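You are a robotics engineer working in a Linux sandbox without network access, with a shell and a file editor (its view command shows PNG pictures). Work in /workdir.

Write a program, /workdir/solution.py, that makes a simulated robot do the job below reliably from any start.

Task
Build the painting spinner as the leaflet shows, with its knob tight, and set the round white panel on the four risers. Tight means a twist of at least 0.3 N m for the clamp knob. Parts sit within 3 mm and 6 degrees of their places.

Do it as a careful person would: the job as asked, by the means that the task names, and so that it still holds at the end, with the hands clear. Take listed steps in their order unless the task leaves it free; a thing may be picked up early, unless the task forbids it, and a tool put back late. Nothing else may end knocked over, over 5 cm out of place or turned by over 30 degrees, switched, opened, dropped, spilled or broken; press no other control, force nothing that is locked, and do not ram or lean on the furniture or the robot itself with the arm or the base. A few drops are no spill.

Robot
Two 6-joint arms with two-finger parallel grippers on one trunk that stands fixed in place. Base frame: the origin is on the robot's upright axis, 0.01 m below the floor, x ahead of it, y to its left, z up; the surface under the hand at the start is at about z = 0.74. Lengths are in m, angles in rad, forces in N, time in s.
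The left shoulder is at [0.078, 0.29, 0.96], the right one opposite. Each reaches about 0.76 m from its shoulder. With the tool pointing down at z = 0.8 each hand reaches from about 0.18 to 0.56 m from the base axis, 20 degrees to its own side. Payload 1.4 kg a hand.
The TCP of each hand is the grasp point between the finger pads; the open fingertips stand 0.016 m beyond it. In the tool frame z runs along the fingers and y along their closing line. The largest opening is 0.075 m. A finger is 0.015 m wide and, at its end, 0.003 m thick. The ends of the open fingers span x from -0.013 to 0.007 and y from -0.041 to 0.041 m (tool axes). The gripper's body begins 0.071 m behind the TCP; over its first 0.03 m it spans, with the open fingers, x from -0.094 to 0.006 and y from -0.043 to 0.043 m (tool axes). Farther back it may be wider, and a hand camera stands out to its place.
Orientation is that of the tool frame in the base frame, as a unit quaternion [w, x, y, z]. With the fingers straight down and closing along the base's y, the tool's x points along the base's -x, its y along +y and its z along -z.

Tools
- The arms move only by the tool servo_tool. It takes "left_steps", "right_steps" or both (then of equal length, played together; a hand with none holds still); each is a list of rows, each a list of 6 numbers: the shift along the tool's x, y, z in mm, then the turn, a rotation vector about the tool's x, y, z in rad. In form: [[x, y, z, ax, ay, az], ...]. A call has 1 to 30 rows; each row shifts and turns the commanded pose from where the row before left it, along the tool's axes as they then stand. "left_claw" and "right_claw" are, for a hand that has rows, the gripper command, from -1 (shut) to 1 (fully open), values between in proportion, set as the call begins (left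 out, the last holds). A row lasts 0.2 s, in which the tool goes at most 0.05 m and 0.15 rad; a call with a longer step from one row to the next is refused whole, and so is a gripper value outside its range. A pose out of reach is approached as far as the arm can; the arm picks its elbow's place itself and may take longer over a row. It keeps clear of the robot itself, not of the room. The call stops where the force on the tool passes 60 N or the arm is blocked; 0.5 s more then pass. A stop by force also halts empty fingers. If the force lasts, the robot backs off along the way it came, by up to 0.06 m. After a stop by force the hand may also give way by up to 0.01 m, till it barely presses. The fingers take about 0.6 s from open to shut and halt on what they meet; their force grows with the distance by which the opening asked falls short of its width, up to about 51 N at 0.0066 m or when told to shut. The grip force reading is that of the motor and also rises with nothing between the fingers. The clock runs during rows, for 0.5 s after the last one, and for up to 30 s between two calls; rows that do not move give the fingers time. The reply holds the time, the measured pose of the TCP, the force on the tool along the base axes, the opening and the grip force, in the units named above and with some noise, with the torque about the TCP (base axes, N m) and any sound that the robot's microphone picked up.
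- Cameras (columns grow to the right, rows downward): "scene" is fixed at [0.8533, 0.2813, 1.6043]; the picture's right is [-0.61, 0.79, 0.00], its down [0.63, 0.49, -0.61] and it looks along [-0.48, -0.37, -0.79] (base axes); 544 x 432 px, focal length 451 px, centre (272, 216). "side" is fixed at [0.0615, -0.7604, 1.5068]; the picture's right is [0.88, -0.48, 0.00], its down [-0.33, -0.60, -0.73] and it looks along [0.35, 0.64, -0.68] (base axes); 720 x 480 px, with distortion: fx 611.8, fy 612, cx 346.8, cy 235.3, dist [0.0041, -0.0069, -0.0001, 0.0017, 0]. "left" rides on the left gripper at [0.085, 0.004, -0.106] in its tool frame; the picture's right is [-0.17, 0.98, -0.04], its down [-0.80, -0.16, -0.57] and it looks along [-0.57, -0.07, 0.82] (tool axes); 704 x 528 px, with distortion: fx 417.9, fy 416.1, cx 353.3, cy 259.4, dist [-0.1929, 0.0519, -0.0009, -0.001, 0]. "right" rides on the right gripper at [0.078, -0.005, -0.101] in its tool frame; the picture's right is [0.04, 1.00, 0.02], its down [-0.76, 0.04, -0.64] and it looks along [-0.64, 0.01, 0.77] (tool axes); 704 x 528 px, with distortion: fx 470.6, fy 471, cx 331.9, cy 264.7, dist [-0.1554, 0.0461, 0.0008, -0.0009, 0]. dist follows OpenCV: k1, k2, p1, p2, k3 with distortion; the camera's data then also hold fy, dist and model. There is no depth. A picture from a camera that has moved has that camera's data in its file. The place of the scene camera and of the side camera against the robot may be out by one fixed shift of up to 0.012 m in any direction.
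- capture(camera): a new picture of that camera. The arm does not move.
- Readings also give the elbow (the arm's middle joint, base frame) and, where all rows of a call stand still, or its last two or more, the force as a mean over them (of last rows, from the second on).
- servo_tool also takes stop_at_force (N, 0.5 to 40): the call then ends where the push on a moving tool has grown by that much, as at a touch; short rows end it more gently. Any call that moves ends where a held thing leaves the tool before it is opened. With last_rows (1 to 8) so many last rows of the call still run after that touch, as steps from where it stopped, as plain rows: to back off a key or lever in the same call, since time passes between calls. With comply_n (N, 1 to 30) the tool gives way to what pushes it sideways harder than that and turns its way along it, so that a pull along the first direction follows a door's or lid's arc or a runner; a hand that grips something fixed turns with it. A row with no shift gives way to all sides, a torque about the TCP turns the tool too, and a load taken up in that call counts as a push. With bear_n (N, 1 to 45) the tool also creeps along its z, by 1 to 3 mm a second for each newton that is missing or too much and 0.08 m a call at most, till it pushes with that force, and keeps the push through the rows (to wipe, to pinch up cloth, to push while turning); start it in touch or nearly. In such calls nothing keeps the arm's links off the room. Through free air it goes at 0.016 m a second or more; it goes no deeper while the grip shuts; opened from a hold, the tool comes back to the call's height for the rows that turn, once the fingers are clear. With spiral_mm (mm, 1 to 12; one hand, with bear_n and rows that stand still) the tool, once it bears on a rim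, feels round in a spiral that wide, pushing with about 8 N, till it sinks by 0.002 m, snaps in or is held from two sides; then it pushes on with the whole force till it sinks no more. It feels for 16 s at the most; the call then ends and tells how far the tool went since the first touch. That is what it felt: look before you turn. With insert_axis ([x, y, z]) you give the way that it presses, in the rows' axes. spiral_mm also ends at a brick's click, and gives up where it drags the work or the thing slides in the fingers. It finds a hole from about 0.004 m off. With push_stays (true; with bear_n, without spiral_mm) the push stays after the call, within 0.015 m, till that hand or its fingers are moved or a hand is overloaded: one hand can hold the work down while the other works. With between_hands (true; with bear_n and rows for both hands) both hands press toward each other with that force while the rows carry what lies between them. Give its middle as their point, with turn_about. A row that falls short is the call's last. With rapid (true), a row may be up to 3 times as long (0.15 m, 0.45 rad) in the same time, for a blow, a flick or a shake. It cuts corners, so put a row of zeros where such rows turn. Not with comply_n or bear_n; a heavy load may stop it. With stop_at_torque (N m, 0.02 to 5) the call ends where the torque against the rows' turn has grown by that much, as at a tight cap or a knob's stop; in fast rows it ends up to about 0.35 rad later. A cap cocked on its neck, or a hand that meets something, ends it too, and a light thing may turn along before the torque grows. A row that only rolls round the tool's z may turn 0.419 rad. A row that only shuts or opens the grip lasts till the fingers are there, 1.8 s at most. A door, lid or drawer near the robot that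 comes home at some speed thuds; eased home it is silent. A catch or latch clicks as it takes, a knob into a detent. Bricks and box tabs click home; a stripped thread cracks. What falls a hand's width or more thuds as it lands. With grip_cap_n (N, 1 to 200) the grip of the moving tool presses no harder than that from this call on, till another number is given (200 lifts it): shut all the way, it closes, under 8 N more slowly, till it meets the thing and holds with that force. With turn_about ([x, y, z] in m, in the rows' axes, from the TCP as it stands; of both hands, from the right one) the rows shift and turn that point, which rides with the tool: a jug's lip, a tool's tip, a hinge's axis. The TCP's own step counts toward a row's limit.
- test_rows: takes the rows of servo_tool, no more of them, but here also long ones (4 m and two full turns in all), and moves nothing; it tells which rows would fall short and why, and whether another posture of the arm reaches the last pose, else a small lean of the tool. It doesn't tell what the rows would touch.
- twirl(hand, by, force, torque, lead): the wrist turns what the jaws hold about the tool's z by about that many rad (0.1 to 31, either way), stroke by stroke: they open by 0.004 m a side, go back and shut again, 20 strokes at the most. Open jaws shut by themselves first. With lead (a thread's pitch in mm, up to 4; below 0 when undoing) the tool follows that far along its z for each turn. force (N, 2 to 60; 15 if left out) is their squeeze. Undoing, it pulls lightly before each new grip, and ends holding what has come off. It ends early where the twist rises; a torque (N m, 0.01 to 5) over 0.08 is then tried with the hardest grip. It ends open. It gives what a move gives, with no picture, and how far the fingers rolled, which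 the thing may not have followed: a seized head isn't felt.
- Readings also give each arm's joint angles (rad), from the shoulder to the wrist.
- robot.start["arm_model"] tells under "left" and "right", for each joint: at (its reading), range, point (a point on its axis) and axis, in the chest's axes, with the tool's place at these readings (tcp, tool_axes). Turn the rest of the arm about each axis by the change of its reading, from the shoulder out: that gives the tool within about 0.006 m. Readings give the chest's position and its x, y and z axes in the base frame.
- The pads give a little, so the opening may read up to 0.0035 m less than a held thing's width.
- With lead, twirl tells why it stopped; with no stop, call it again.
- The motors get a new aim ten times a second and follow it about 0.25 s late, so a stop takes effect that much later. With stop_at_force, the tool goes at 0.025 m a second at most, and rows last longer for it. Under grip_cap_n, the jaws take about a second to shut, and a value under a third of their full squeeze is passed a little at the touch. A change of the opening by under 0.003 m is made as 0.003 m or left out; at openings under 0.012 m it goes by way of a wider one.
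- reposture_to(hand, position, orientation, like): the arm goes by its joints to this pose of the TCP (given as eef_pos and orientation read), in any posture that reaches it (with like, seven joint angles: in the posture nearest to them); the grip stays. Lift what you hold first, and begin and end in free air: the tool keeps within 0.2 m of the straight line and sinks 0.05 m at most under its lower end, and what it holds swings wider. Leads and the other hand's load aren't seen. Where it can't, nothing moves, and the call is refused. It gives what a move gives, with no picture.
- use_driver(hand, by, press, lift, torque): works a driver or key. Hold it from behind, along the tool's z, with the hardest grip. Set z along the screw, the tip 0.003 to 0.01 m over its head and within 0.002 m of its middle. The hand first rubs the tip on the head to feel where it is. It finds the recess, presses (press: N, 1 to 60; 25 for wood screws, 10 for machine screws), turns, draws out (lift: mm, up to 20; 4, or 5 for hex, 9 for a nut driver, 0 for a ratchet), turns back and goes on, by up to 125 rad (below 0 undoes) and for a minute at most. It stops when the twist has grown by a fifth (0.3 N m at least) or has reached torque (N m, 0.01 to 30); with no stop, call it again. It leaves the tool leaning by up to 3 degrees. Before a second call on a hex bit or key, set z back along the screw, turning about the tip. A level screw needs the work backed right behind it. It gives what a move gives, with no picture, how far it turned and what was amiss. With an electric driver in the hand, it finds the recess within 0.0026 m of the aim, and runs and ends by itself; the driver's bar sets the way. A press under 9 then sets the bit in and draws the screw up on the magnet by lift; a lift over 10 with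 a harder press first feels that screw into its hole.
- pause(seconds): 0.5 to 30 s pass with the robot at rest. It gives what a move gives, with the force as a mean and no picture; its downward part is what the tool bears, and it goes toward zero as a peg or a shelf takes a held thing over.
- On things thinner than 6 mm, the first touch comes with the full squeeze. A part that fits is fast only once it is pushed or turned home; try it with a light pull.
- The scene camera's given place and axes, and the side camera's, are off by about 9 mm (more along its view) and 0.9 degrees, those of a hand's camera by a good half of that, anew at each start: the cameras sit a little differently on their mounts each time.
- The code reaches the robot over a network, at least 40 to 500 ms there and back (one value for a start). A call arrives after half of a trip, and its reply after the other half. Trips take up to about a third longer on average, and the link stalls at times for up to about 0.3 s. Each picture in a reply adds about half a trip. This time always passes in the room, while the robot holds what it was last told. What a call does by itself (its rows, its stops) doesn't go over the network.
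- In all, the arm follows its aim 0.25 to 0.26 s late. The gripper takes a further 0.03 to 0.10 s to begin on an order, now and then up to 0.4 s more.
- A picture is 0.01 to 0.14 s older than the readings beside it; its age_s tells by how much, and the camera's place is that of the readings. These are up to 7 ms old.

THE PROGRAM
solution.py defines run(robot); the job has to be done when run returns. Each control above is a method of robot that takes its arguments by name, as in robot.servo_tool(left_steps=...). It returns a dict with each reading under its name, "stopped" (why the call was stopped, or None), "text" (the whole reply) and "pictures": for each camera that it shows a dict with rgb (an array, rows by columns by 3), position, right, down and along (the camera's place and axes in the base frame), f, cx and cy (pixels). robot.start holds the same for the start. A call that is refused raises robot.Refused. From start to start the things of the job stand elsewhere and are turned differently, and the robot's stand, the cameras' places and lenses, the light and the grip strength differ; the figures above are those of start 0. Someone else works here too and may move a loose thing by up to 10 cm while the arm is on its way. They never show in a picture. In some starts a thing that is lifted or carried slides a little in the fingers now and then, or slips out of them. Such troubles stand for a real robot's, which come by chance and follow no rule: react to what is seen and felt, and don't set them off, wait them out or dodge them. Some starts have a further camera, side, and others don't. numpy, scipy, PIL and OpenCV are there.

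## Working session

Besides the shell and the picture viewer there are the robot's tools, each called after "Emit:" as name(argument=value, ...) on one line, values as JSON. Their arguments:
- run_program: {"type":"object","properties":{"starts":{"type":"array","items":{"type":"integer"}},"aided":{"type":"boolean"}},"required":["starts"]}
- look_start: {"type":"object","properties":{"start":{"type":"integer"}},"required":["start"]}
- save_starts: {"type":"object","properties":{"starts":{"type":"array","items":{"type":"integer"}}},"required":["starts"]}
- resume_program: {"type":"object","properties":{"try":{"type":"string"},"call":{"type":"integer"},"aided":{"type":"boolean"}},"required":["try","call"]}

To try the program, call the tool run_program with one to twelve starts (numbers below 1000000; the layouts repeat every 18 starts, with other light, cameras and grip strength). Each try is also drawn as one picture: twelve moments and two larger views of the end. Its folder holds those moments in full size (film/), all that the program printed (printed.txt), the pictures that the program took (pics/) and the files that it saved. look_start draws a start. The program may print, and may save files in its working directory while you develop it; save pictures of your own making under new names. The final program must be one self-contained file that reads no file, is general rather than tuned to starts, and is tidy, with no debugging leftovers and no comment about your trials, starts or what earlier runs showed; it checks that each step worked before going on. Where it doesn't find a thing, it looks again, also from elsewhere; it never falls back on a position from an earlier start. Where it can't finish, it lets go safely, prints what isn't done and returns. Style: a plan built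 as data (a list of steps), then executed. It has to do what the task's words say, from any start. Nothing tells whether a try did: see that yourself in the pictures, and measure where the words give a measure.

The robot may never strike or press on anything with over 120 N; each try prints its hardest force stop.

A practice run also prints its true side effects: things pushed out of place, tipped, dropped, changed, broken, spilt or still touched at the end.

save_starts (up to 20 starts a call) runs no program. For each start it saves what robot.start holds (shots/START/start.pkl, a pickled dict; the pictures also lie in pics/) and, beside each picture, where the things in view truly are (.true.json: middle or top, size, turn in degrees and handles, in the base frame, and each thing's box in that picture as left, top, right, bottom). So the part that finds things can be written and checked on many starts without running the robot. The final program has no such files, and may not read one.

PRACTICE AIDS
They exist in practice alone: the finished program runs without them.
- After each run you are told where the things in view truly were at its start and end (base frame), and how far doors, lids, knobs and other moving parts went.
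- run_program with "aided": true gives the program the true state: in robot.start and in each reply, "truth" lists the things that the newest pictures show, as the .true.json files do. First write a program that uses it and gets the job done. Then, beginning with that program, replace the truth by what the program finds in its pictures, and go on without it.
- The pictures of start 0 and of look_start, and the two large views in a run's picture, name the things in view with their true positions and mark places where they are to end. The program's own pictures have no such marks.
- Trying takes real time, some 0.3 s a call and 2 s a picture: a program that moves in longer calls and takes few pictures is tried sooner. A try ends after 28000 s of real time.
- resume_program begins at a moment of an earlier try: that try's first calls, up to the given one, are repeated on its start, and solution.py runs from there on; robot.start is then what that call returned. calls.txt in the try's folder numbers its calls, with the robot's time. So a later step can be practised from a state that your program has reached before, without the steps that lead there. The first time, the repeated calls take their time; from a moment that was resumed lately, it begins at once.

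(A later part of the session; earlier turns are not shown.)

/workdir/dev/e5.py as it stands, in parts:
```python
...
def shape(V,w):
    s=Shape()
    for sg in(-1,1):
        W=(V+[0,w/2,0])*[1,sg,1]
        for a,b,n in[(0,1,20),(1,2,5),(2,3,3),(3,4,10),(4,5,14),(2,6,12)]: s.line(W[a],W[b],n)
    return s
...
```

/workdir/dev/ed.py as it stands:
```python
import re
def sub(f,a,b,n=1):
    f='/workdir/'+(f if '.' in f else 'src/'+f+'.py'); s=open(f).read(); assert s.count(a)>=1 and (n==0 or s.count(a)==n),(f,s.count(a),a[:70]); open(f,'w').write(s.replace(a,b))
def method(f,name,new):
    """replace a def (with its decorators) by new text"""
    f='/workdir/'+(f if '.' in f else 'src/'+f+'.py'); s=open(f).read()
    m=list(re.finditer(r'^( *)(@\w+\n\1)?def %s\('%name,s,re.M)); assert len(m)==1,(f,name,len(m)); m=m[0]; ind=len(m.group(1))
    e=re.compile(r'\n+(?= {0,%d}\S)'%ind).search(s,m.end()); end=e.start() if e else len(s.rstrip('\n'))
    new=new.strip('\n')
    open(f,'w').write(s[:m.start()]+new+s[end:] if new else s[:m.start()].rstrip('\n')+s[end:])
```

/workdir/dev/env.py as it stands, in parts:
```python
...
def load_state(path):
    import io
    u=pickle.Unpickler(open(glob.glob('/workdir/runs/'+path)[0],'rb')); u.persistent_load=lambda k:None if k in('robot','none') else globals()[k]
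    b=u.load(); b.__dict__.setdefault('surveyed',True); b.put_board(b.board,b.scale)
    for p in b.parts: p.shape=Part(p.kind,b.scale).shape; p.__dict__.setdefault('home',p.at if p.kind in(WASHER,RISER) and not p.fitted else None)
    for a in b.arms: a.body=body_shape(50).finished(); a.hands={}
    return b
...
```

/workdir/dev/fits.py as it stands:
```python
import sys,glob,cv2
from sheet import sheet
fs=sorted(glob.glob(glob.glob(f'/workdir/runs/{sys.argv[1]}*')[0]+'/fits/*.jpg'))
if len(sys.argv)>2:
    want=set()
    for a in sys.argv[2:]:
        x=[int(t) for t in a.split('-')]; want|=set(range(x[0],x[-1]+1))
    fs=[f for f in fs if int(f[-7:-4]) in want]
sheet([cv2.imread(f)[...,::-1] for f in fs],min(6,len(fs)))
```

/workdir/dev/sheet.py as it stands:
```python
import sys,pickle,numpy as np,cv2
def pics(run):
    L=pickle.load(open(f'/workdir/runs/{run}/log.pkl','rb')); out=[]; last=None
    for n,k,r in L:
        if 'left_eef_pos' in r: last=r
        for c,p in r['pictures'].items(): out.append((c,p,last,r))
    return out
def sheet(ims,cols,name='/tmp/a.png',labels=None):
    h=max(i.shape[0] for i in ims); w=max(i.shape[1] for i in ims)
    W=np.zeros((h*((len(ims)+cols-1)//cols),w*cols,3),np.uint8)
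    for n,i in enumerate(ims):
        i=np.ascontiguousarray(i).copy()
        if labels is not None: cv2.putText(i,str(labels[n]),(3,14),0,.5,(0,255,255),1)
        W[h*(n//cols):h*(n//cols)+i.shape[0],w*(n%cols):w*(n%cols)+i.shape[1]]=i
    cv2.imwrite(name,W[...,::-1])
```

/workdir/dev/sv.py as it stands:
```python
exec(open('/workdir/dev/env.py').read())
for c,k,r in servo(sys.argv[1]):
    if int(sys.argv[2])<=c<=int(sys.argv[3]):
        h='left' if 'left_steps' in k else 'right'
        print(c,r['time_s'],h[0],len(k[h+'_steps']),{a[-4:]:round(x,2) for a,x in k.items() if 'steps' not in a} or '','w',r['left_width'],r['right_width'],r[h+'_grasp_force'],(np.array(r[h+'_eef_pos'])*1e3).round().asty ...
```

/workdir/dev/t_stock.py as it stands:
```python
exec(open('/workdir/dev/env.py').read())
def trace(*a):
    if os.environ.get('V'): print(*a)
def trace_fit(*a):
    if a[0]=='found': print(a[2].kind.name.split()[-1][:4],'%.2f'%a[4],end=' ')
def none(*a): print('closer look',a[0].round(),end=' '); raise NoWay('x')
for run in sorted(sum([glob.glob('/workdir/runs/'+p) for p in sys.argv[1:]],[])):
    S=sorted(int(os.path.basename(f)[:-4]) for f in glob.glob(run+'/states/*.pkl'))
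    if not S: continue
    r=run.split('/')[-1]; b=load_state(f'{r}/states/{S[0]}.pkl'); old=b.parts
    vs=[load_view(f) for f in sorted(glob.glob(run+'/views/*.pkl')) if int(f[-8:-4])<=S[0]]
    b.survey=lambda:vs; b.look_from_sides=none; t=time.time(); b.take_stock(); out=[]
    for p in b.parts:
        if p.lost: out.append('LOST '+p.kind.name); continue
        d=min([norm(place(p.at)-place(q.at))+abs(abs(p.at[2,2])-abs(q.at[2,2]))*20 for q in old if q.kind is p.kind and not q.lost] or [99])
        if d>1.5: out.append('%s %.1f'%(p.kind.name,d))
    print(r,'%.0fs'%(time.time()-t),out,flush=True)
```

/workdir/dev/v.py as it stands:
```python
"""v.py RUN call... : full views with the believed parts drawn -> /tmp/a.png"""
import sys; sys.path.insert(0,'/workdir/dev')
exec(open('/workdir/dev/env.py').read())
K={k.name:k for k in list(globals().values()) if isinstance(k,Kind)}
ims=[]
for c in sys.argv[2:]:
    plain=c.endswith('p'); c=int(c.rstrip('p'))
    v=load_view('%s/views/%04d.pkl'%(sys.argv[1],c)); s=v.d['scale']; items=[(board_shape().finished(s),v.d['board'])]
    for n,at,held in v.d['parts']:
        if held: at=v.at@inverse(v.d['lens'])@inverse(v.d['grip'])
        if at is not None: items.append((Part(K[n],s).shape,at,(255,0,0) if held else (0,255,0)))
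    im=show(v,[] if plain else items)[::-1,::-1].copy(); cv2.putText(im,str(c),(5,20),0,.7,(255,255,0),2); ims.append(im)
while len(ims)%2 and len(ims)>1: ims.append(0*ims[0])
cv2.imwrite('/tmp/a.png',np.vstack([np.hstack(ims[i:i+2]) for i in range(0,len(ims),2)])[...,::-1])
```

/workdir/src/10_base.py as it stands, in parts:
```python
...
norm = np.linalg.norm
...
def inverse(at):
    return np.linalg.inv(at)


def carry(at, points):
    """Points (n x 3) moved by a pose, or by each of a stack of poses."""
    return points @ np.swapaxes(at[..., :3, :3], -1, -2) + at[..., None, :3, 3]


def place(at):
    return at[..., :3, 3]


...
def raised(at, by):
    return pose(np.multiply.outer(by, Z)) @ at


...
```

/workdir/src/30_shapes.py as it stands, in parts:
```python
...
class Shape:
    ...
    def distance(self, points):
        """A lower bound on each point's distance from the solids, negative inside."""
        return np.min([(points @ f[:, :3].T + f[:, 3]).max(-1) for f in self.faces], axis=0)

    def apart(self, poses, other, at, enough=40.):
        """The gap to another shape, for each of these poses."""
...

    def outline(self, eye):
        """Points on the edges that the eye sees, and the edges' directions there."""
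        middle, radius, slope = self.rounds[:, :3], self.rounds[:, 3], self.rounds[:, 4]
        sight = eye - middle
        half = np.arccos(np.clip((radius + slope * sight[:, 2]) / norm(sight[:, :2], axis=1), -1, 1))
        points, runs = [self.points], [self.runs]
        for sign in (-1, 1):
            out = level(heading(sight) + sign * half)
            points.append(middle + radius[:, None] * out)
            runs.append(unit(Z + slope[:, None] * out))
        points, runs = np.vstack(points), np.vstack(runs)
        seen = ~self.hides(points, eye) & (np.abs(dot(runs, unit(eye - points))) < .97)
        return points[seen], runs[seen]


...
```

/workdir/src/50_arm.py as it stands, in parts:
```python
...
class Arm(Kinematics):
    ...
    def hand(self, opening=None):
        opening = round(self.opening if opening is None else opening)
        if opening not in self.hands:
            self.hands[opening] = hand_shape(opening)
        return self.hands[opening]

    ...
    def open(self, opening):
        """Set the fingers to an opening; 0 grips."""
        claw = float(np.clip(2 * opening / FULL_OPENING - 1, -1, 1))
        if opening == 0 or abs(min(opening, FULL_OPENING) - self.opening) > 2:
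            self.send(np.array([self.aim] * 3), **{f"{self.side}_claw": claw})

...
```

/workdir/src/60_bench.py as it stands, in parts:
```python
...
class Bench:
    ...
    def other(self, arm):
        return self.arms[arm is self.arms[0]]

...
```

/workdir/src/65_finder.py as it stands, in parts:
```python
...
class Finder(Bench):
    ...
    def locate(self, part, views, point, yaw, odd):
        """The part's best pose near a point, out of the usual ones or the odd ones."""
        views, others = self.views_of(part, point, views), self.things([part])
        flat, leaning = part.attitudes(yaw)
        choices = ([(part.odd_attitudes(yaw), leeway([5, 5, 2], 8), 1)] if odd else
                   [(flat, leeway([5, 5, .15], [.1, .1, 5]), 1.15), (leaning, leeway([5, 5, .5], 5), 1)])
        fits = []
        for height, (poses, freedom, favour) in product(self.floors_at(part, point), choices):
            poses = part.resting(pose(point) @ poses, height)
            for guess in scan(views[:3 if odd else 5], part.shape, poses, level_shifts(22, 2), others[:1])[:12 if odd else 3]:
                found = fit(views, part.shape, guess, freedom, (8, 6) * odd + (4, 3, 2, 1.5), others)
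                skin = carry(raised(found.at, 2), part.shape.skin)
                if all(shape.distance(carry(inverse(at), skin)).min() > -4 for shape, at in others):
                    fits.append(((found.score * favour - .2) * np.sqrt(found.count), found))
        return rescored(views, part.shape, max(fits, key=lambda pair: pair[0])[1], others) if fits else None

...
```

Emit:
run_program(starts=[144,145,146,147,154,155,157,159], aided=true)

```text
start 144: the program ran to its end; ended at 1470 s after 779 calls; force stops 0; side effects: none; picture: runs/032_start144/film.png
truly, at the start (base frame, m): spacer collar middle [0.31, 0.21, 0.762], turned -139.0 degrees; ball bearing middle [0.575, 0.118, 0.761], turned -116.0 degrees; drip shield middle [0.402, 0.273, 0.745], turned -113.0 degrees; spinner hub middle [0.524, 0.235, 0.784], turned -151.0 degrees; wide washer middle [0.403, 0.102, 0.77], turned -97.0 degrees; spinner arm middle [0.454, -0.03, 0.762], turned -170.0 degrees; spinner arm middle [0.44, 0.025, 0.762], turned -170.0 degrees; panel riser middle [0.363, -0.305, 0.783], turned -17.0 degrees; panel riser middle [0.415, -0.3, 0.783], turned 21.0 degrees; panel riser middle [0.467, -0.295, 0.783], turned 154.0 degrees; panel riser middle [0.519, -0.291, 0.783], turned -67.0 degrees; round painting panel middle [0.501, -0.424, 0.813], turned -15.0 degrees; clamp knob middle [0.263, 0.066, 0.756], turned 133.0 degrees; spinner foot middle [0.464, -0.158, 0.796], turned -85.0 degrees; spinner work board middle [0.455, -0.159, 0.773], turned -85.0 degrees
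truly, at the end (base frame, m): spacer collar middle [0.466, -0.155, 0.785], turned 115.0 degrees; ball bearing middle [0.466, -0.156, 0.798], turned -168.0 degrees; drip shield middle [0.466, -0.156, 0.809], turned -130.0 degrees; spinner hub middle [0.466, -0.155, 0.843], turned 137.0 degrees; wide washer middle [0.466, -0.156, 0.864], turned 130.0 degrees; spinner arm middle [0.466, -0.155, 0.856], turned -42.0 degrees; spinner arm middle [0.466, -0.155, 0.856], turned 48.0 degrees; panel riser middle [0.533, -0.08, 0.876], turned 9.0 degrees; panel riser middle [0.392, -0.087, 0.876], turned 104.0 degrees; panel riser middle [0.4, -0.23, 0.876], turned 116.0 degrees; panel riser middle [0.54, -0.222, 0.876], turned -149.0 degrees; round painting panel middle [0.467, -0.154, 0.893], turned 34.0 degrees; spinner work board middle [0.455, -0.159, 0.773], turned -85.0 degrees; spinner foot middle [0.466, -0.155, 0.796], turned -85.0 degrees
Could not yet put the spacer collar on the spindle: practice drop
Could not yet lay the other arm across it, notch down: the spinner arm is not where it was
Could not yet screw the clamp knob tight: practice drop
Could not yet set riser 3 in its arm's middle hole: practice drop
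The spinner is built.

start 145: the program ran to its end; ended at 818 s after 384 calls; force stops 0; side effects: spinner hub on the floor; spinner arm1 is still touched; picture: runs/032_start145/film.png
truly, at the start (base frame, m): spacer collar middle [0.539, 0.316, 0.746], turned 87.0 degrees; ball bearing middle [0.317, 0.153, 0.744], turned 172.0 degrees; drip shield middle [0.559, 0.177, 0.74], turned 90.0 degrees; spinner hub middle [0.436, 0.311, 0.767], turned 13.0 degrees; wide washer middle [0.365, 0.175, 0.753], turned 89.0 degrees; spinner arm middle [0.404, 0.044, 0.745], turned 174.0 degrees; spinner arm middle [0.407, 0.094, 0.745], turned 180.0 degrees; panel riser middle [0.294, -0.223, 0.766], turned 52.0 degrees; panel riser middle [0.345, -0.222, 0.766], turned 19.0 degrees; panel riser middle [0.397, -0.222, 0.766], turned -8.0 degrees; panel riser middle [0.448, -0.221, 0.766], turned -28.0 degrees; round painting panel middle [0.405, -0.394, 0.795], turned -130.0 degrees; clamp knob middle [0.531, -0.016, 0.746], turned -22.0 degrees; spinner foot middle [0.405, -0.086, 0.779], turned -89.0 degrees; spinner work board middle [0.395, -0.086, 0.756], turned -89.0 degrees; spinner leaflet middle [0.688, -0.107, 0.857], turned -90.0 degrees
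truly, at the end (base frame, m): spacer collar middle [0.39, -0.134, 0.768], turned 7.0 degrees; ball bearing middle [0.39, -0.134, 0.781], turned 28.0 degrees; drip shield middle [0.39, -0.134, 0.791], turned -4.0 degrees; spinner hub middle [-0.178, -0.7, 0.017], turned -131.0 degrees; wide washer middle [0.365, 0.175, 0.753], turned 89.0 degrees; spinner arm middle [0.272, -0.333, 0.947], turned -12.0 degrees; spinner arm middle [0.231, -0.416, 0.741], turned 5.0 degrees; panel riser middle [0.294, -0.223, 0.766], turned 55.0 degrees; panel riser middle [0.345, -0.222, 0.766], turned 19.0 degrees; panel riser middle [0.397, -0.222, 0.766], turned -10.0 degrees; panel riser middle [0.448, -0.221, 0.766], turned -28.0 degrees; round painting panel middle [0.405, -0.395, 0.795], turned -130.0 degrees; clamp knob middle [0.531, -0.016, 0.746], turned -22.0 degrees; spinner foot middle [0.39, -0.134, 0.779], turned -113.0 degrees; spinner work board middle [0.395, -0.087, 0.756], turned -89.0 degrees
Could not yet put the spacer collar on the spindle: practice drop
Could not yet put the hub on the spindle: practice drop
Could not yet lay the other arm across it, notch down: the spinner arm is not where it was
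Could not yet lay the other arm across it, notch down: the right arm has no clear way
Could not yet lay the other arm across it, notch down: the spinner is not as expected
Could not yet lay the other arm across it, notch down: the spinner is not as expected
Could not yet lay the other arm across it, notch down: the spinner is not as expected
Could not yet lay the other arm across it, notch down: the spinner is not as expected
Not done: lay the other arm across it, notch down; put the washer on the stud; screw the clamp knob tight; set riser 1 in its arm's middle hole; set riser 2 in its arm's middle hole; set riser 3 in its arm's middle hole; set riser 4 in its arm's middle hole; see that all four risers stand; lay the panel on the risers

start 146: the program ran to its end; ended at 2126 s after 1002 calls; force stops 0; side effects: spinner knob on the floor; picture: runs/032_start146/film.png
truly, at the start (base frame, m): spacer collar middle [0.655, 0.125, 0.762], turned 162.0 degrees; ball bearing middle [0.346, 0.183, 0.76], turned -62.0 degrees; drip shield middle [0.62, 0.257, 0.759], turned 168.0 degrees; spinner hub middle [0.495, 0.262, 0.784], turned -108.0 degrees; wide washer middle [0.477, 0.134, 0.769], turned 72.0 degrees; spinner arm middle [0.523, -0.001, 0.761], turned -165.0 degrees; spinner arm middle [0.521, 0.077, 0.761], turned -176.0 degrees; panel riser middle [0.413, -0.283, 0.783], turned 58.0 degrees; panel riser middle [0.467, -0.281, 0.783], turned -175.0 degrees; panel riser middle [0.52, -0.28, 0.783], turned 61.0 degrees; panel riser middle [0.574, -0.278, 0.783], turned -140.0 degrees; round painting panel middle [0.52, -0.451, 0.813], turned -126.0 degrees; clamp knob middle [0.334, -0.125, 0.746], turned 71.0 degrees; spinner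 foot middle [0.526, -0.138, 0.797], turned -88.0 degrees; spinner work board middle [0.516, -0.138, 0.773], turned -88.0 degrees
truly, at the end (base frame, m): spacer collar middle [0.527, -0.139, 0.785], turned 169.0 degrees; ball bearing middle [0.528, -0.139, 0.799], turned -139.0 degrees; drip shield middle [0.527, -0.139, 0.809], turned -9.0 degrees; spinner hub middle [0.527, -0.139, 0.844], turned 165.0 degrees; wide washer middle [0.527, -0.139, 0.866], turned 63.0 degrees; spinner arm middle [0.528, -0.139, 0.858], turned -16.0 degrees; spinner arm middle [0.528, -0.139, 0.858], turned -105.0 degrees; panel riser middle [0.413, -0.283, 0.783], turned 58.0 degrees; panel riser middle [0.467, -0.281, 0.783], turned -175.0 degrees; panel riser middle [0.52, -0.28, 0.783], turned 61.0 degrees; panel riser middle [0.574, -0.278, 0.783], turned -140.0 degrees; round painting panel middle [0.52, -0.451, 0.813], turned -126.0 degrees; clamp knob middle [0.43, -0.069, 0.024], turned -123.0 degrees; spinner work board middle [0.516, -0.138, 0.773], turned -88.0 degrees; spinner foot middle [0.527, -0.139, 0.797], turned -88.0 degrees
Could not yet put the drip shield on the bearing: practice drop
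Could not yet lay the other arm across it, notch down: the spinner arm is not where it was
Could not yet lay the other arm across it, notch down: the left arm has no clear way
Could not yet lay the other arm across it, notch down: the left arm has no clear way
Could not yet lay the other arm across it, notch down: practice drop
Could not yet lay the other arm across it, notch down: the spinner arm is not in the fingers as expected
Could not yet screw the clamp knob tight: practice drop
Could not yet screw the clamp knob tight: the clamp knob is not to be seen
Could not yet screw the clamp knob tight: the clamp knob is not to be seen
Could not yet screw the clamp knob tight: the clamp knob is not where it was
Could not yet screw the clamp knob tight: the clamp knob is not to be seen
Could not yet screw the clamp knob tight: the clamp knob is not to be seen
Not done: screw the clamp knob tight; set riser 1 in its arm's middle hole; set riser 2 in its arm's middle hole; set riser 3 in its arm's middle hole; set riser 4 in its arm's middle hole; see that all four risers stand; lay the panel on the risers

start 147: the program ran to its end; ended at 1737 s after 906 calls; force stops 0; side effects: none; picture: runs/032_start147/film.png
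truly, at the start (base frame, m): spacer collar middle [0.203, 0.268, 0.739], turned -157.0 degrees; ball bearing middle [0.232, 0.018, 0.752], turned -166.0 degrees; drip shield middle [0.557, 0.297, 0.746], turned 141.0 degrees; spinner hub middle [0.501, 0.224, 0.776], turned -131.0 degrees; wide washer middle [0.352, 0.23, 0.761], turned -89.0 degrees; spinner arm middle [0.382, 0.117, 0.753], turned -178.0 degrees; spinner arm middle [0.381, 0.158, 0.753], turned -180.0 degrees; panel riser middle [0.278, -0.177, 0.775], turned -54.0 degrees; panel riser middle [0.331, -0.177, 0.775], turned -81.0 degrees; panel riser middle [0.383, -0.177, 0.775], turned -95.0 degrees; panel riser middle [0.436, -0.176, 0.775], turned 41.0 degrees; round painting panel middle [0.402, -0.345, 0.805], turned 72.0 degrees; clamp knob middle [0.412, 0.232, 0.755], turned 47.0 degrees; spinner foot middle [0.392, -0.038, 0.789], turned -90.0 degrees; spinner work board middle [0.382, -0.038, 0.765], turned -90.0 degrees; spinner leaflet middle [0.683, -0.027, 0.869], turned -86.0 degrees
truly, at the end (base frame, m): spacer collar middle [0.401, -0.028, 0.777], turned -100.0 degrees; ball bearing middle [0.401, -0.028, 0.79], turned -128.0 degrees; drip shield middle [0.401, -0.028, 0.801], turned 109.0 degrees; spinner hub middle [0.401, -0.028, 0.835], turned -129.0 degrees; wide washer middle [0.401, -0.029, 0.857], turned -10.0 degrees; spinner arm middle [0.401, -0.029, 0.849], turned 51.0 degrees; spinner arm middle [0.401, -0.029, 0.849], turned 142.0 degrees; panel riser middle [0.465, 0.05, 0.869], turned -70.0 degrees; panel riser middle [0.481, -0.091, 0.869], turned 115.0 degrees; panel riser middle [0.338, -0.107, 0.869], turned -110.0 degrees; panel riser middle [0.321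, 0.033, 0.869], turned -143.0 degrees; round painting panel middle [0.401, -0.028, 0.886], turned 96.0 degrees; clamp knob middle [0.401, -0.028, 0.866], turned -75.0 degrees; spinner work board middle [0.382, -0.038, 0.765], turned -90.0 degrees; spinner foot middle [0.402, -0.029, 0.789], turned -93.0 degrees
Could not yet put the spacer collar on the spindle: practice drop
Could not yet lay the other arm across it, notch down: the spinner arm is not where it was
Could not yet lay the other arm across it, notch down: practice drop
Could not yet lay the other arm across it, notch down: the spinner arm is not in the fingers as expected
Could not yet screw the clamp knob tight: there is no room to hold the cross
Could not yet screw the clamp knob tight: there is no room to hold the cross
Could not yet screw the clamp knob tight: there is no room to hold the cross
The spinner is built.

start 154: the program ran to its end; ended at 489 s after 242 calls; force stops 0; side effects: spinner hub is still touched; picture: runs/032_start154/film.png
truly, at the start (base frame, m): spacer collar middle [0.511, 0.194, 0.755], turned -106.0 degrees; ball bearing middle [0.29, 0.184, 0.753], turned 63.0 degrees; drip shield middle [0.377, 0.374, 0.747], turned -144.0 degrees; spinner hub middle [0.348, 0.256, 0.777], turned 48.0 degrees; wide washer middle [0.424, 0.217, 0.762], turned -110.0 degrees; spinner arm middle [0.445, 0.088, 0.754], turned 178.0 degrees; spinner arm middle [0.464, 0.149, 0.754], turned 174.0 degrees; panel riser middle [0.356, -0.2, 0.776], turned -140.0 degrees; panel riser middle [0.409, -0.199, 0.776], turned 90.0 degrees; panel riser middle [0.463, -0.198, 0.776], turned -153.0 degrees; panel riser middle [0.517, -0.196, 0.776], turned -92.0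 degrees; round painting panel middle [0.494, -0.345, 0.806], turned 31.0 degrees; clamp knob middle [0.584, 0.33, 0.755], turned -176.0 degrees; spinner foot middle [0.469, -0.056, 0.79], turned -89.0 degrees; spinner work board middle [0.46, -0.056, 0.766], turned -89.0 degrees
truly, at the end (base frame, m): spacer collar middle [0.47, -0.056, 0.778], turned -73.0 degrees; ball bearing middle [0.469, -0.056, 0.792], turned -15.0 degrees; drip shield middle [0.469, -0.057, 0.802], turned 77.0 degrees; spinner hub middle [0.344, -0.012, 0.777], turned -104.0 degrees; wide washer middle [0.424, 0.217, 0.762], turned -110.0 degrees; spinner arm middle [0.445, 0.088, 0.754], turned 178.0 degrees; spinner arm middle [0.466, 0.14, 0.754], turned -179.0 degrees; panel riser middle [0.356, -0.2, 0.776], turned -140.0 degrees; panel riser middle [0.409, -0.199, 0.776], turned 90.0 degrees; panel riser middle [0.463, -0.198, 0.776], turned -153.0 degrees; panel riser middle [0.517, -0.196, 0.776], turned -92.0 degrees; round painting panel middle [0.494, -0.345, 0.806], turned 31.0 degrees; clamp knob middle [0.584, 0.33, 0.755], turned -176.0 degrees; spinner foot middle [0.469, -0.056, 0.79], turned -89.0 degrees; spinner work board middle [0.46, -0.056, 0.766], turned -89.0 degrees; spinner leaflet middle [0.764, -0.042, 0.869], turned -87.0 degrees
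Could not yet put the hub on the spindle: practice drop
Could not yet put the hub on the spindle: the hub is not in the fingers as expected
Could not yet put the hub on the spindle: the left hand met something
Could not yet put the hub on the spindle: the left hand met something
Could not yet put the hub on the spindle: the left hand met something
Could not yet put the hub on the spindle: the left hand met something
Not done: put the hub on the spindle; lay an arm in the hub, notch up; lay the other arm across it, notch down; put the washer on the stud; screw the clamp knob tight; set riser 1 in its arm's middle hole; set riser 2 in its arm's middle hole; set riser 3 in its arm's middle hole; set riser 4 in its arm's middle hole; see that all four risers stand; lay the panel on the risers

start 155: the program ran to its end; ended at 1836 s after 829 calls; force stops 0; side effects: none; picture: runs/032_start155/film.png
truly, at the start (base frame, m): spacer collar middle [0.355, -0.119, 0.746], turned 135.0 degrees; ball bearing middle [0.427, 0.232, 0.744], turned -151.0 degrees; drip shield middle [0.542, 0.34, 0.738], turned 85.0 degrees; spinner hub middle [0.378, -0.034, 0.768], turned 121.0 degrees; wide washer middle [0.456, 0.185, 0.753], turned 89.0 degrees; spinner arm middle [0.469, 0.044, 0.745], turned -169.0 degrees; spinner arm middle [0.46, 0.129, 0.745], turned 19.0 degrees; panel riser middle [0.377, -0.217, 0.767], turned 128.0 degrees; panel riser middle [0.429, -0.217, 0.767], turned -118.0 degrees; panel riser middle [0.481, -0.217, 0.767], turned -132.0 degrees; panel riser middle [0.534, -0.218, 0.767], turned -53.0 degrees; round painting panel middle [0.516, -0.347, 0.797], turned -170.0 degrees; clamp knob middle [0.362, 0.236,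 0.747], turned 145.0 degrees; spinner foot middle [0.492, -0.08, 0.78], turned -90.0 degrees; spinner work board middle [0.482, -0.08, 0.757], turned -90.0 degrees
truly, at the end (base frame, m): spacer collar middle [0.492, -0.08, 0.769], turned 112.0 degrees; ball bearing middle [0.493, -0.08, 0.782], turned 111.0 degrees; drip shield middle [0.492, -0.08, 0.793], turned 178.0 degrees; spinner hub middle [0.492, -0.08, 0.827], turned -58.0 degrees; wide washer middle [0.493, -0.08, 0.848], turned 24.0 degrees; spinner arm middle [0.493, -0.08, 0.84], turned 33.0 degrees; spinner arm middle [0.493, -0.08, 0.84], turned -57.0 degrees; panel riser middle [0.438, 0.004, 0.861], turned 25.0 degrees; panel riser middle [0.408, -0.135, 0.86], turned 138.0 degrees; panel riser middle [0.547, -0.165, 0.86], turned -132.0 degrees; panel riser middle [0.577, -0.025, 0.861], turned -51.0 degrees; round painting panel middle [0.492, -0.081, 0.877], turned -135.0 degrees; clamp knob middle [0.492, -0.08, 0.858], turned -144.0 degrees; spinner work board middle [0.483, -0.08, 0.757], turned -90.0 degrees; spinner foot middle [0.493, -0.08, 0.78], turned -90.0 degrees
Could not yet put the spacer collar on the spindle: practice drop
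Could not yet lay the other arm across it, notch down: the spinner arm is not where it was
Could not yet lay the other arm across it, notch down: practice drop
Could not yet put the washer on the stud: practice drop
The spinner is built.

start 157: the program ran to its end; ended at 1502 s after 795 calls; force stops 0; side effects: none; picture: runs/032_start157/film.png
truly, at the start (base frame, m): spacer collar middle [0.428, 0.268, 0.753], turned -120.0 degrees; ball bearing middle [0.364, 0.192, 0.752], turned -24.0 degrees; drip shield middle [0.524, 0.241, 0.751], turned -128.0 degrees; spinner hub middle [0.483, 0.322, 0.775], turned 159.0 degrees; wide washer middle [0.477, 0.198, 0.761], turned -99.0 degrees; spinner arm middle [0.465, 0.082, 0.752], turned 174.0 degrees; spinner arm middle [0.505, 0.126, 0.752], turned 178.0 degrees; panel riser middle [0.389, -0.205, 0.774], turned -18.0 degrees; panel riser middle [0.442, -0.207, 0.774], turned 148.0 degrees; panel riser middle [0.494, -0.209, 0.774], turned -177.0 degrees; panel riser middle [0.547, -0.21, 0.774], turned -64.0 degrees; round painting panel middle [0.517, -0.346, 0.804], turned -6.0 degrees; clamp knob middle [0.332, 0.161, 0.747], turned -141.0 degrees; spinner foot middle [0.508, -0.071, 0.788], turned -92.0 degrees; spinner work board middle [0.499, -0.07, 0.764], turned -92.0 degrees
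truly, at the end (base frame, m): spacer collar middle [0.508, -0.071, 0.776], turned 8.0 degrees; ball bearing middle [0.508, -0.071, 0.79], turned 147.0 degrees; drip shield middle [0.508, -0.071, 0.8], turned 36.0 degrees; spinner hub middle [0.508, -0.07, 0.835], turned 39.0 degrees; wide washer middle [0.508, -0.071, 0.856], turned 64.0 degrees; spinner arm middle [0.508, -0.071, 0.848], turned -50.0 degrees; spinner arm middle [0.508, -0.071, 0.848], turned -140.0 degrees; panel riser middle [0.585, -0.006, 0.869], turned 159.0 degrees; panel riser middle [0.431, -0.136, 0.868], turned 54.0 degrees; panel riser middle [0.573, -0.148, 0.869], turned -95.0 degrees; panel riser middle [0.443, 0.007, 0.868], turned 111.0 degrees; round painting panel middle [0.506, -0.07, 0.885], turned 33.0 degrees; clamp knob middle [0.508, -0.07, 0.866], turned -147.0 degrees; spinner work board middle [0.499, -0.07, 0.764], turned -92.0 degrees; spinner foot middle [0.508, -0.071, 0.788], turned -92.0 degrees
Could not yet lay the other arm across it, notch down: the spinner arm is not where it was
Could not yet set riser 4 in its arm's middle hole: practice drop
Could not yet set riser 4 in its arm's middle hole: the riser is not in the fingers as expected
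Could not yet set riser 4 in its arm's middle hole: the riser is not in the fingers as expected
Could not yet set riser 4 in its arm's middle hole: the riser is not in the fingers as expected
Could not yet set riser 4 in its arm's middle hole: the right arm stopped short: stopped in row 12 (right hand): the held thing left the tool; the commanded pose is now the measured one
The spinner is built.

start 159: the program ran to its end; ended at 418 s after 197 calls; force stops 0; side effects: none; picture: runs/032_start159/film.png
truly, at the start (base frame, m): spacer collar middle [0.415, 0.151, 0.748], turned -91.0 degrees; ball bearing middle [0.312, 0.32, 0.746], turned 77.0 degrees; drip shield middle [0.605, 0.19, 0.745], turned -93.0 degrees; spinner hub middle [0.576, 0.274, 0.77], turned -92.0 degrees; wide washer middle [0.437, 0.184, 0.755], turned -105.0 degrees; spinner arm middle [0.476, 0.056, 0.747], turned -172.0 degrees; spinner arm middle [0.453, 0.111, 0.747], turned -168.0 degrees; panel riser middle [0.358, -0.216, 0.768], turned 18.0 degrees; panel riser middle [0.41, -0.217, 0.768], turned -13.0 degrees; panel riser middle [0.462, -0.217, 0.768], turned -133.0 degrees; panel riser middle [0.514, -0.218, 0.768], turned -88.0 degrees; round painting panel middle [0.493, -0.359, 0.798], turned -52.0 degrees; clamp knob middle [0.318, 0.198, 0.748], turned -90.0 degrees; spinner foot middle [0.473, -0.081, 0.782], turned -91.0 degrees; spinner work board middle [0.464, -0.08, 0.759], turned -91.0 degrees
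truly, at the end (base frame, m): spacer collar middle [0.64, -0.033, 0.738], turned 180.0 degrees; ball bearing middle [0.312, 0.32, 0.746], turned 77.0 degrees; drip shield middle [0.605, 0.19, 0.745], turned -93.0 degrees; spinner hub middle [0.576, 0.274, 0.77], turned -92.0 degrees; wide washer middle [0.346, -0.052, 0.742], turned -28.0 degrees; spinner arm middle [0.471, 0.06, 0.747], turned 179.0 degrees; spinner arm middle [0.454, 0.112, 0.747], turned -168.0 degrees; panel riser middle [0.358, -0.216, 0.768], turned 18.0 degrees; panel riser middle [0.41, -0.217, 0.768], turned -13.0 degrees; panel riser middle [0.462, -0.217, 0.768], turned -133.0 degrees; panel riser middle [0.514, -0.218, 0.768], turned -88.0 degrees; round painting panel middle [0.493, -0.359, 0.798], turned -52.0 degrees; clamp knob middle [0.318, 0.198, 0.748], turned -90.0 degrees; spinner work board middle [0.464, -0.08, 0.759], turned -91.0 degrees; spinner foot middle [0.473, -0.081, 0.782], turned -91.0 degrees
Could not yet put the spacer collar on the spindle: practice drop
Could not yet put the spacer collar on the spindle: the left arm stopped short: out of reach
Could not yet put the spacer collar on the spindle: the fingers missed the spacer collar
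Could not yet put the spacer collar on the spindle: there is no way to bring the spacer collar to its place
Could not yet put the spacer collar on the spindle: there is no way to bring the spacer collar to its place
Could not yet put the spacer collar on the spindle: there is no way to bring the spacer collar to its place
Not done: put the spacer collar on the spindle; put the ball bearing on the collar; put the drip shield on the bearing; put the hub on the spindle; lay an arm in the hub, notch up; lay the other arm across it, notch down; put the washer on the stud; screw the clamp knob tight; set riser 1 in its arm's middle hole; set riser 2 in its arm's middle hole; set riser 3 in its arm's middle hole; set riser 4 in its arm's middle hole; see that all four risers stand; lay the panel on the risers
```

```bash
cd /workdir; for s in 144 157; do W=170 dev/tr 032_start$s 0 999 "tie\| foot \| turn \| rotor \|sink\|gripped" | grep "arm" | head -14; echo; done
```

```text
43 fit#11 found spinner arm sc .73 n1818 [450.2 26.1 763.3] tilt 179.8 [True] ['ar(440 25 762 y-170 t180)']
43 fit#12 found spinner arm sc .73 n1714 [450.2 26. 763.2] tilt 179.8 [True] ['ar(440 25 762 y-170 t180)']
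189 fetch spinner arm plan_detour 43.96
189 fetch spinner arm plan_turning 7.55
189 take spinner arm left 7.55 lean 32.17 53.94
194 fit#32 confirm spinner arm sc .65 n185 [450.8 26.5 763.2] tilt 179.9 [.67 .41 -.04] [.65]
201 fit#33 held spinner arm sc .51 n135 [450.4 25.3 783.6] tilt 179.4 [-.01 -.05 .28 .01 .07 .09]
206 fit#34 passed spinner arm sc .65 n60 [306.4 -72.9 963.2] tilt 93.9 [-.71 -.78 -1.4 -.93 .54 .52]
213 fit#35 held spinner arm sc .71 n152 [308.9 -71.4 963.3] tilt 95.2 [-1.44 .79 1.68 -.37 -1.27 .04]
213 take spinner arm right .84 lean 53.03 41.23
219 fit#36 held spinner arm sc .60 n397 [476.8 -151.5 902.7] tilt 1.0 [.94 -.39 -1.15 .27 -.12 .1]
236 fit#37 seated spinner arm sc .62 n576 [478. -155.6 857.6] tilt .2 [.37 -.19 .09 -.21 .11 .03] ['ar(468 -156 856 y135 t0)']
236 CHECKPOINT lay an arm in the hub, notch up wall 532 cpu 64 rss 349
236 take spinner arm right 1.70 lean 24.16 24.00

43 fit#11 found spinner arm sc .68 n1618 [509.6 128.3 755.1] tilt 179.9 [True] ['ar(505 126 752 y178 t180)']
43 fit#12 found spinner arm sc .70 n1460 [509.5 128.2 755.2] tilt 179.9 [True] ['ar(505 126 752 y178 t180)']
189 fetch spinner arm plan_detour 42.37
189 fetch spinner arm plan_turning 9.68
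189 take spinner arm left 9.68 lean .07 74.60
194 fit#31 confirm spinner arm sc .74 n212 [510.1 128.5 755.1] tilt 180.0 [.63 .23 -.06] [.74]
201 fit#32 held spinner arm sc .65 n119 [510.2 128.9 773.8] tilt 179.5 [-.58 -.18 .55 -.01 -.67 .15]
206 fit#33 passed spinner arm sc .58 n77 [364.1 -74.3 990.5] tilt 106.5 [1.34 1.12 -.77 .52 .17 .35]
214 fit#34 held spinner arm sc .50 n157 [363.1 -75.4 990.2] tilt 107.2 [-.31 -.09 -.99 -1.23 -.04 1.21]
214 take spinner arm right .64 lean 69.69 39.91
221 fit#35 held spinner arm sc .52 n499 [511.9 -67. 894.6] tilt .5 [-.46 .7 1.07 .41 .19 -.64]
239 fit#36 seated spinner arm sc .62 n616 [513.1 -69.3 850.5] tilt .3 [.13 -.07 -.03 -.26 .05 0.] ['ar(509 -71 848 y-21 t0)']
239 CHECKPOINT lay an arm in the hub, notch up wall 585 cpu 73 rss 338
239 take spinner arm right 3.52 lean 40.03 40.00
```

```bash
cd /workdir; cat > /tmp/e.py <<'EOF'
exec(open('/workdir/dev/ed.py').read())
sub('65_finder','''                skin = carry(raised(found.at, 2), part.shape.skin)
                if all(shape.distance(carry(inverse(at), skin)).min() > -4 for shape, at in others):
''','''                if not any(part.shape.cuts_into(raised(found.at, 2), *thing) for thing in others):
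''')
sub('30_shapes','''    def outline(self, eye):''','''    def cuts_into(self, own_at, other, at):
        """Whether this shape lies deep in another, or the middle of one of its solids does."""
        between, middles = inverse(at) @ own_at, np.array([corners.mean(0) for corners in self.solids])
        return min(other.distance(carry(between, self.skin)).min() + 4, other.distance(carry(between, middles)).min()) < 0

    def outline(self, eye):''')
sub('dev/t_stock.py',"    for p in b.parts:\n","    out+=['MISSED '+q.kind.name for q in old if not q.lost and all(p.lost or norm(place(p.at)-place(q.at))>5 for p in b.parts)]\n    for p in b.parts:\n")
EOF
python /tmp/e.py; W=190 dev/tr 032_start145 275 345 "tie\| foot \| turn \|sink\|gripped" | cut -c1-200 | head -70
```

```text
278 rotor .54 1868 [.68 -.6 .02 0. 0 .01] hu(405 -87 825 y79 t0)
285 fit#42 found spinner arm sc .72 n1042 [368.6 33.4 749.8] tilt .0 [True] ['ar(377 30 745 y174 t0)']
285 fetch spinner arm plan_detour 28.06
285 fetch spinner arm plan_turning 11.58
285 fetch spinner arm plan_clearing 11.58
285 take spinner arm right 11.58 lean 16.02 76.39
291 fit#43 confirm spinner arm sc .72 n164 [369.1 34.1 749.8] tilt .0 [.51 .68 -.02] [.72]
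298 fit#44 held spinner arm sc .65 n92 [369.8 33.9 770.8] tilt .3 [.3 .27 .68 -.06 .06 .2]
298 TROUBLE lay the other arm across it, notch down the right arm has no clear way ['fit_part', 'fetch', 'turn_over', 'travel', 'route']
298 CHECKPOINT trouble wall 883 cpu 184 rss 374
301 ODD [('heard', 'thud')]
320 rotor .03 1732 [-.08 -1.57 -.04 0. .01 -13.66] hu(-178 -700 17 y-131 t76)
320 TROUBLE lay the other arm across it, notch down the spinner is not as expected ['recover', 'find_spinner', 'sight_spinner', 'sight_rotor']
320 CHECKPOINT trouble wall 1029 cpu 191 rss 374
329 rotor .03 1673 [-1.27 1.44 -.01 0 0. -27.23] hu(-178 -700 17 y-131 t76)
341 rotor .03 1642 [.16 -1.45 .04 0 0 -39.25] hu(-178 -700 17 y-131 t76)
341 TROUBLE lay the other arm across it, notch down the spinner is not as expected ['recover', 'find_spinner', 'sight_spinner', 'sight_rotor']
341 CHECKPOINT trouble wall 1104 cpu 200 rss 374
```

```bash
cd /workdir; grep -n "cuts_into" src/*.py; cd dev; python sv.py 032_start145 292 304; python v.py 032_start145 291 298; cat > /tmp/t.py <<'EOF'
exec(open('/workdir/dev/env.py').read())
b=load_state('032_start145/states/298.pkl'); a=b.arms[0]
t=a.at
for up in range(-20,130,15): print(up,[(p.kind.name,round(float(a.hand().apart(raised(t,up)[None],p.shape,p.at)[0]),1),round(float(a.load.shape.apart(raised(a.load_at,up)[None],p.shape,p.at)[0]),1)) for p in b.parts if p is not a.load and min(a.load.shape.apart(raised(a.load_at,up)[None],p.shape,p.at)[0],a.hand().apart(raised(t,up)[None],p.shape,p.at)[0])<25])
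EOF
python /tmp/t.py
```

```text
src/30_shapes.py:103:    def cuts_into(self, own_at, other, at):
src/65_finder.py:107:                if not any(part.shape.cuts_into(raised(found.at, 2), *thing) for thing in others):
292 621.4 r 3 {'claw': 0.13} w 0.0746 0.042 0.1 [313  46 809] [-0.3, -1.8, -0.3]
293 622.8 r 3  w 0.0746 0.042 0.0 [315  48 789] [-0.5, -1.2, 0.4]
294 624.1 r 3  w 0.0746 0.042 0.1 [323  46 769] [-0.2, -1.0, -1.0]
295 625.3 r 2  w 0.0746 0.042 0.0 [322  47 766] [-0.5, -0.4, 0.2]
296 626.9 r 3 {'claw': -1.0} w 0.0746 0.0218 57.4 [323  48 765] [-0.2, -0.4, -0.2]
297 628.8 r 5  w 0.0746 0.0218 57.7 [323  47 787] [-0.4, 1.0, -1.4]
299 632.5 r 8  w 0.0746 0.0218 58.2 [324  45 861] [-0.4, 0.4, -2.2]
300 634.0 r 3  w 0.0746 0.0218 58.0 [321  57 925] [0.4, 0.5, -5.5]
301 640.8 r 30  w 0.0746 0.0218 57.8 [ 324 -328  983] [0.5, 0.0, -0.2]
302 643.0 r 7  w 0.0746 0.0218 57.9 [ 308 -344  988] [2.3, 0.0, 0.2]
303 648.1 l 21  w 0.0746 0.0218 0.0 [417  20 972] [-3.1, 1.1, -1.1]
-20 [('foot', 38.5, 20.9), ('clamp knob', 40.0, 6.5)]
-5 [('foot', 39.3, 21.4), ('clamp knob', 40.0, 6.4)]
10 [('clamp knob', 40.0, 15.5)]
25 []
40 [('spinner arm', 40.0, 18.2)]
55 [('spinner arm', 40.0, 3.2)]
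70 [('spinner arm', 40.0, -1.4)]
85 [('spinner arm', 40.0, 0.5)]
100 [('spinner arm', 40.0, 15.5)]
115 []
```

View /tmp/a.png

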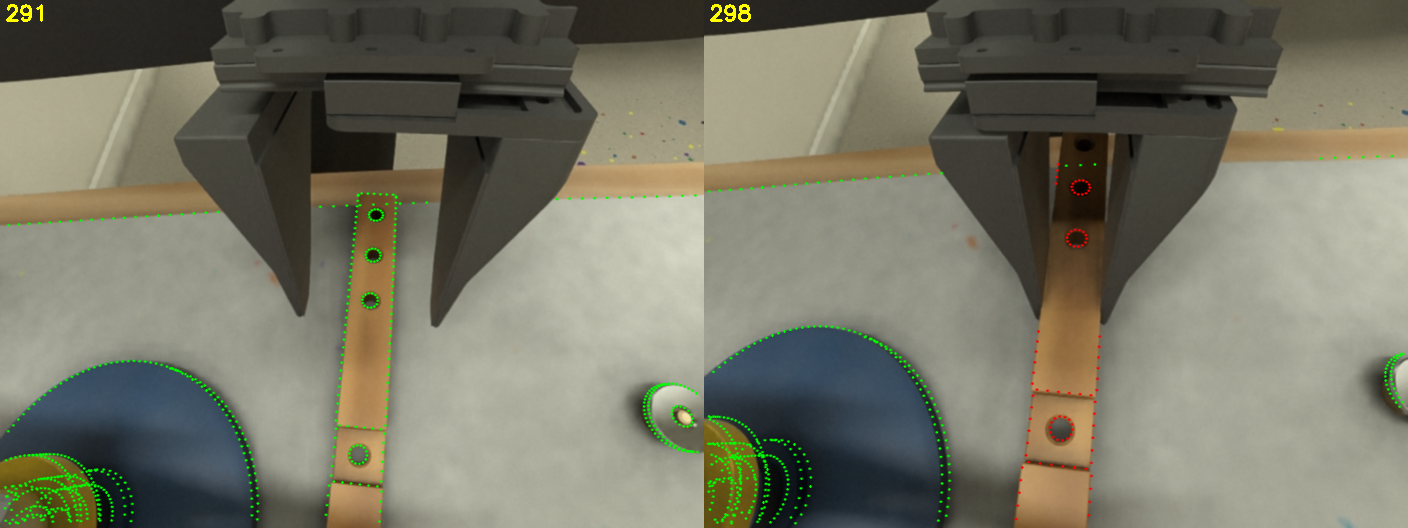

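```bash
cd /workdir; X="tie\| foot \| turn \|sink\| rotor \|CHECKP"; W=180 dev/tr 032_start154 150 245 "$X" | cut -c1-190 | head -30; echo; W=180 dev/tr 032_start159 44 200 "$X" | cut -c1-190 | head -30
```

```text
157 fit#26 seated drip shield sc .74 n321 [465. -67.2 806.] tilt .2 [.07 -.17 -.15 -.21 .09 0.] ['sh(469 -57 802 y77 t0)']
157 take hub left 1.77 lean 32.02 32.00
162 fit#27 confirm hub sc .47 n343 [347.6 247.8 781.4] tilt .0 [-.22 -.5 -.04] [.47]
168 gripped 49.70 50.75 [-.14 .49 -.61 0. 0 0.]
171 DROPPED hub [346.7 246.07 806.17]
171 TROUBLE put the hub on the spindle practice drop ['fit_part', 'take', 'glide', 'push', 'sweep', '_send']
179 take hub left 1.03 lean 31.85 31.82
184 fit#28 held hub sc -.00 n448 [460. -66.7 888.4] tilt 5.9 [-1.3 .25 .69 -1.05 -6.7 -.35]
184 TROUBLE put the hub on the spindle the hub is not in the fingers as expected ['fit_part', 'insert', 'line_up']
193 take hub left 1.45 lean 31.85 32.00
196 fit#29 held hub sc .12 n285 [331.5 -48. 793.5] tilt 13.3 [11.98 .39 10.95 -.74 -13.74 .44]
198 TROUBLE put the hub on the spindle the left hand met something ['recover', 'put_down', 'set_aside', 'glide']
206 take hub left 1.46 lean 31.85 32.00
209 fit#30 held hub sc .10 n289 [328.6 8.3 789.4] tilt 8.7 [11.85 .05 13.45 -.24 -8.88 -1.04]
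211 TROUBLE put the hub on the spindle the left hand met something ['recover', 'put_down', 'set_aside', 'glide']
219 take hub left 1.45 lean 31.85 32.00
222 fit#31 held hub sc .06 n279 [332.2 -49. 792.5] tilt 9.8 [10.45 -.05 11.37 -.09 -10.25 -.05]
224 TROUBLE put the hub on the spindle the left hand met something ['recover', 'put_down', 'set_aside', 'glide']
232 take hub left 1.54 lean 31.85 32.00
235 fit#32 held hub sc .18 n287 [330.7 183.2 788.8] tilt 5.1 [9.47 .2 14.15 .28 -5.37 1.17]
237 TROUBLE put the hub on the spindle the left hand met something ['recover', 'put_down', 'set_aside', 'glide']
237 take hub left 1.50 lean 31.85 32.00
240 fit#33 held hub sc .09 n169 [329.3 13.1 810.6] tilt 12.2 [5.28 -.69 -5.25 .52 12.41 .11]

47 fit#15 confirm spacer collar sc .53 n117 [405.8 150.7 751.4] tilt .0 [-.3 -.19 -.02] [.53]
54 gripped 25.00 26.47 [.33 .29 .88 0. 0. -0.]
56 fit#16 held spacer collar sc .64 n70 [406.4 151.6 772.9] tilt 1.1 [-2.12 .15 .83 -.02 .69 .01]
58 ODD [('heard', 'thud')]
59 DROPPED spacer collar [469.85 -12.85 898.99]
59 TROUBLE put the spacer collar on the spindle practice drop ['fit_part', 'insert', 'hover', 'travel', 'swing', 'sweep', '_send']
74 fit#17 fallen spacer collar sc .25 n319 [454.5 -85.2 774.8] tilt 4.1
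80 fit#18 found spacer collar sc .48 n201 [427. 184.1 751.7] tilt 10.5 [True] ['co(560 44 753 y37 t90)']
80 take spacer collar left 1.76 lean 21.67 32.00
84 fit#19 confirm spacer collar sc .33 n81 [425.4 184.9 751.7] tilt 10.4 [-1.58 .82 -0.] [.33]
90 gripped 27.30 26.47 [-1.58 -.18 .49 0. 0. -.01]
92 fit#20 held spacer collar sc .25 n64 [425.1 186.9 797.5] tilt 27.7 [-2.86 -.03 -12.22 -.07 17.05 .06]
97 fit#21 held spacer collar sc .29 n100 [468.5 -84.4 861.] tilt 18.4 [-4.56 .11 1.25 0 -17.97 0.]
97 lined [5.22 -3.95 87.58] co(560 44 753 y37 t90) fo(473 -81 782 y-91 t0) hu(576 274 770 y-92 t0)
101 ODD [('left hand out of reach, approached as far as the arm can', "row 2 (row 2: the arm can't take that pose from this posture; short by .003 m and .017 rad)")]
102 ODD [('left hand out of reach, approached as far as the arm can', "row 1 (row 1: the arm can't take that pose from this posture; short by .004 m and .035 rad)")]
103 ODD [('left hand out of reach, approached as far as the arm can', "row 1 (row 1: the arm can't take that pose from this posture; short by .004 m and .017 rad)")]
103 hover [-4.47 4.91 69.74] 61.46 co(560 44 753 y37 t90) fo(473 -81 782 y-91 t0)
104 ODD [('left hand out of reach, approached as far as the arm can', "row 1 (row 1: the arm can't take that pose from this posture; short by .004 m and .017 rad)")]
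105 ODD [('left hand out of reach, approached as far as the arm can', "row 2 (row 2: the arm can't take that pose from this posture; short by .005 m and .017 rad)")]
106 ODD [('left hand out of reach, approached as far as the arm can', "row 2 (row 2: the arm can't take that pose from this posture; short by .006 m and .017 rad)")]
114 fetch spacer collar plan_detour 1.76
114 take spacer collar left 1.76 lean 4.13 16.00
117 fit#22 held spacer collar sc .35 n73 [337.8 -50.8 779.8] tilt 4.6 [-.46 -.03 -.56 -.28 5.9 .09]
123 fit#23 confirm spacer collar sc .20 n117 [334.5 -53.7 751.6] tilt .0 [-2.72 -2.65 0.] [.26]
130 fit#24 fallen spacer collar sc .25 n319 [453.7 -84.4 775.] tilt 164.9
144 fit#25 found spacer collar sc .47 n572 [551.5 42.7 757.5] tilt 89.4 [True] ['co(560 44 753 y37 t90)']
144 fetch spacer collar plan_detour 7.08
144 take spacer collar left 7.08 lean 42.71 48.00
147 fit#26 confirm spacer collar sc .49 n116 [551.3 46.5 757.5] tilt 89.5 [-.26 3.77 -.03] [.49]
```

```bash
cd /workdir; X="tie\| foot \| turn \|sink\| rotor \|CHECKP"; W=180 dev/tr 032_start159 148 200 "$X" | cut -c1-190 | head -14; grep "^80 .*spot" runs/032_start159/trace.txt; cd dev; python sv.py 032_start154 169 174; python fits.py 032_start159 17-29; cp /tmp/a.png /tmp/b.png;  python fits.py 032_start154 28-33; python -c "
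import cv2,numpy as np
a,b=cv2.imread('/tmp/a.png'),cv2.imread('/tmp/b.png'); w=max(a.shape[1],b.shape[1])
cv2.imwrite('/tmp/a.png',np.vstack([np.pad(x,((0,0),(0,w-x.shape[1]),(0,0))) for x in (b,a)]))"
```

```text
152 gripped .00 26.47 [-7.93 3.19 -7.15 .01 .03 -0.]
152 TROUBLE put the spacer collar on the spindle the fingers missed the spacer collar ['fit_part', 'take', 'close_on']
167 fit#27 fallen spacer collar sc .25 n318 [454.9 -84.9 774.3] tilt 4.9
182 fit#28 found spacer collar sc .49 n455 [632.2 -34.6 742.2] tilt 90.4 [True] ['co(640 -33 738 y180 t90)']
182 fetch spacer collar plan_detour inf
182 fetch spacer collar plan_turning inf
182 fetch spacer collar plan_clearing inf
182 fetch spacer collar plan_drag inf
182 TROUBLE put the spacer collar on the spindle there is no way to bring the spacer collar to its place ['fit_part', 'fetch']
189 fetch spacer collar plan_detour inf
189 fetch spacer collar plan_turning inf
189 fetch spacer collar plan_clearing inf
189 fetch spacer collar plan_drag inf
189 TROUBLE put the spacer collar on the spindle there is no way to bring the spacer collar to its place ['fit_part', 'fetch']
80 t165   spot spacer collar False [554.  47. 742.] 0.71 (np.float64(0.21), 328, 3)
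80 t165   spot spacer collar False [423. 169. 757.] 0.38 (np.float64(0.24), 289, 3)
80 t165   spot spacer collar False [564. 161. 757.] 0.23 (np.float64(0.2), 270, 3)
80 t165   spot spacer collar False [649. -59. 769.] 0.21 (np.float64(0.23), 202, 1)
80 t165   spot spacer collar False [449.  88. 757.] 0.21 (np.float64(0.12), 172, 1)
80 t165   spot spacer collar False [356.  59. 769.] 0.19 (np.float64(0.08), 222, 1)
80 t165   spot spacer collar True [554.  47. 742.] 0.71 (np.float64(0.21), 328, 3)
80 t165   spot spacer collar True [423. 169. 757.] 0.38 (np.float64(0.31), 201, 3)
80 t165   spot spacer collar True [564. 161. 757.] 0.23 (np.float64(0.21), 264, 3)
169 314.4 l 3  w 0.0497 0.0749 57.4 [342 252 808] [0.0, -0.7, -1.3]
170 316.1 l 4 {'claw': 0.59} w 0.0598 0.0749 0.0 [342 252 817] [0.2, 0.0, -0.6]
171 317.9 l 3 {'claw': -1} w 0.0061 0.0749 58.2 [342 252 817] [-1.1, -0.1, 0.0]
172 320.4 l 8  w 0.0061 0.0749 57.8 [342 250 891] [0.2, 0.3, -2.0]
173 323.0 l 9  w 0.0061 0.0749 57.8 [307 344 988] [1.1, 0.0, -1.3]
174 326.3 r 12  w 0.0061 0.0749 0.0 [348 -45 995] [-1.5, -2.5, -1.0]
```

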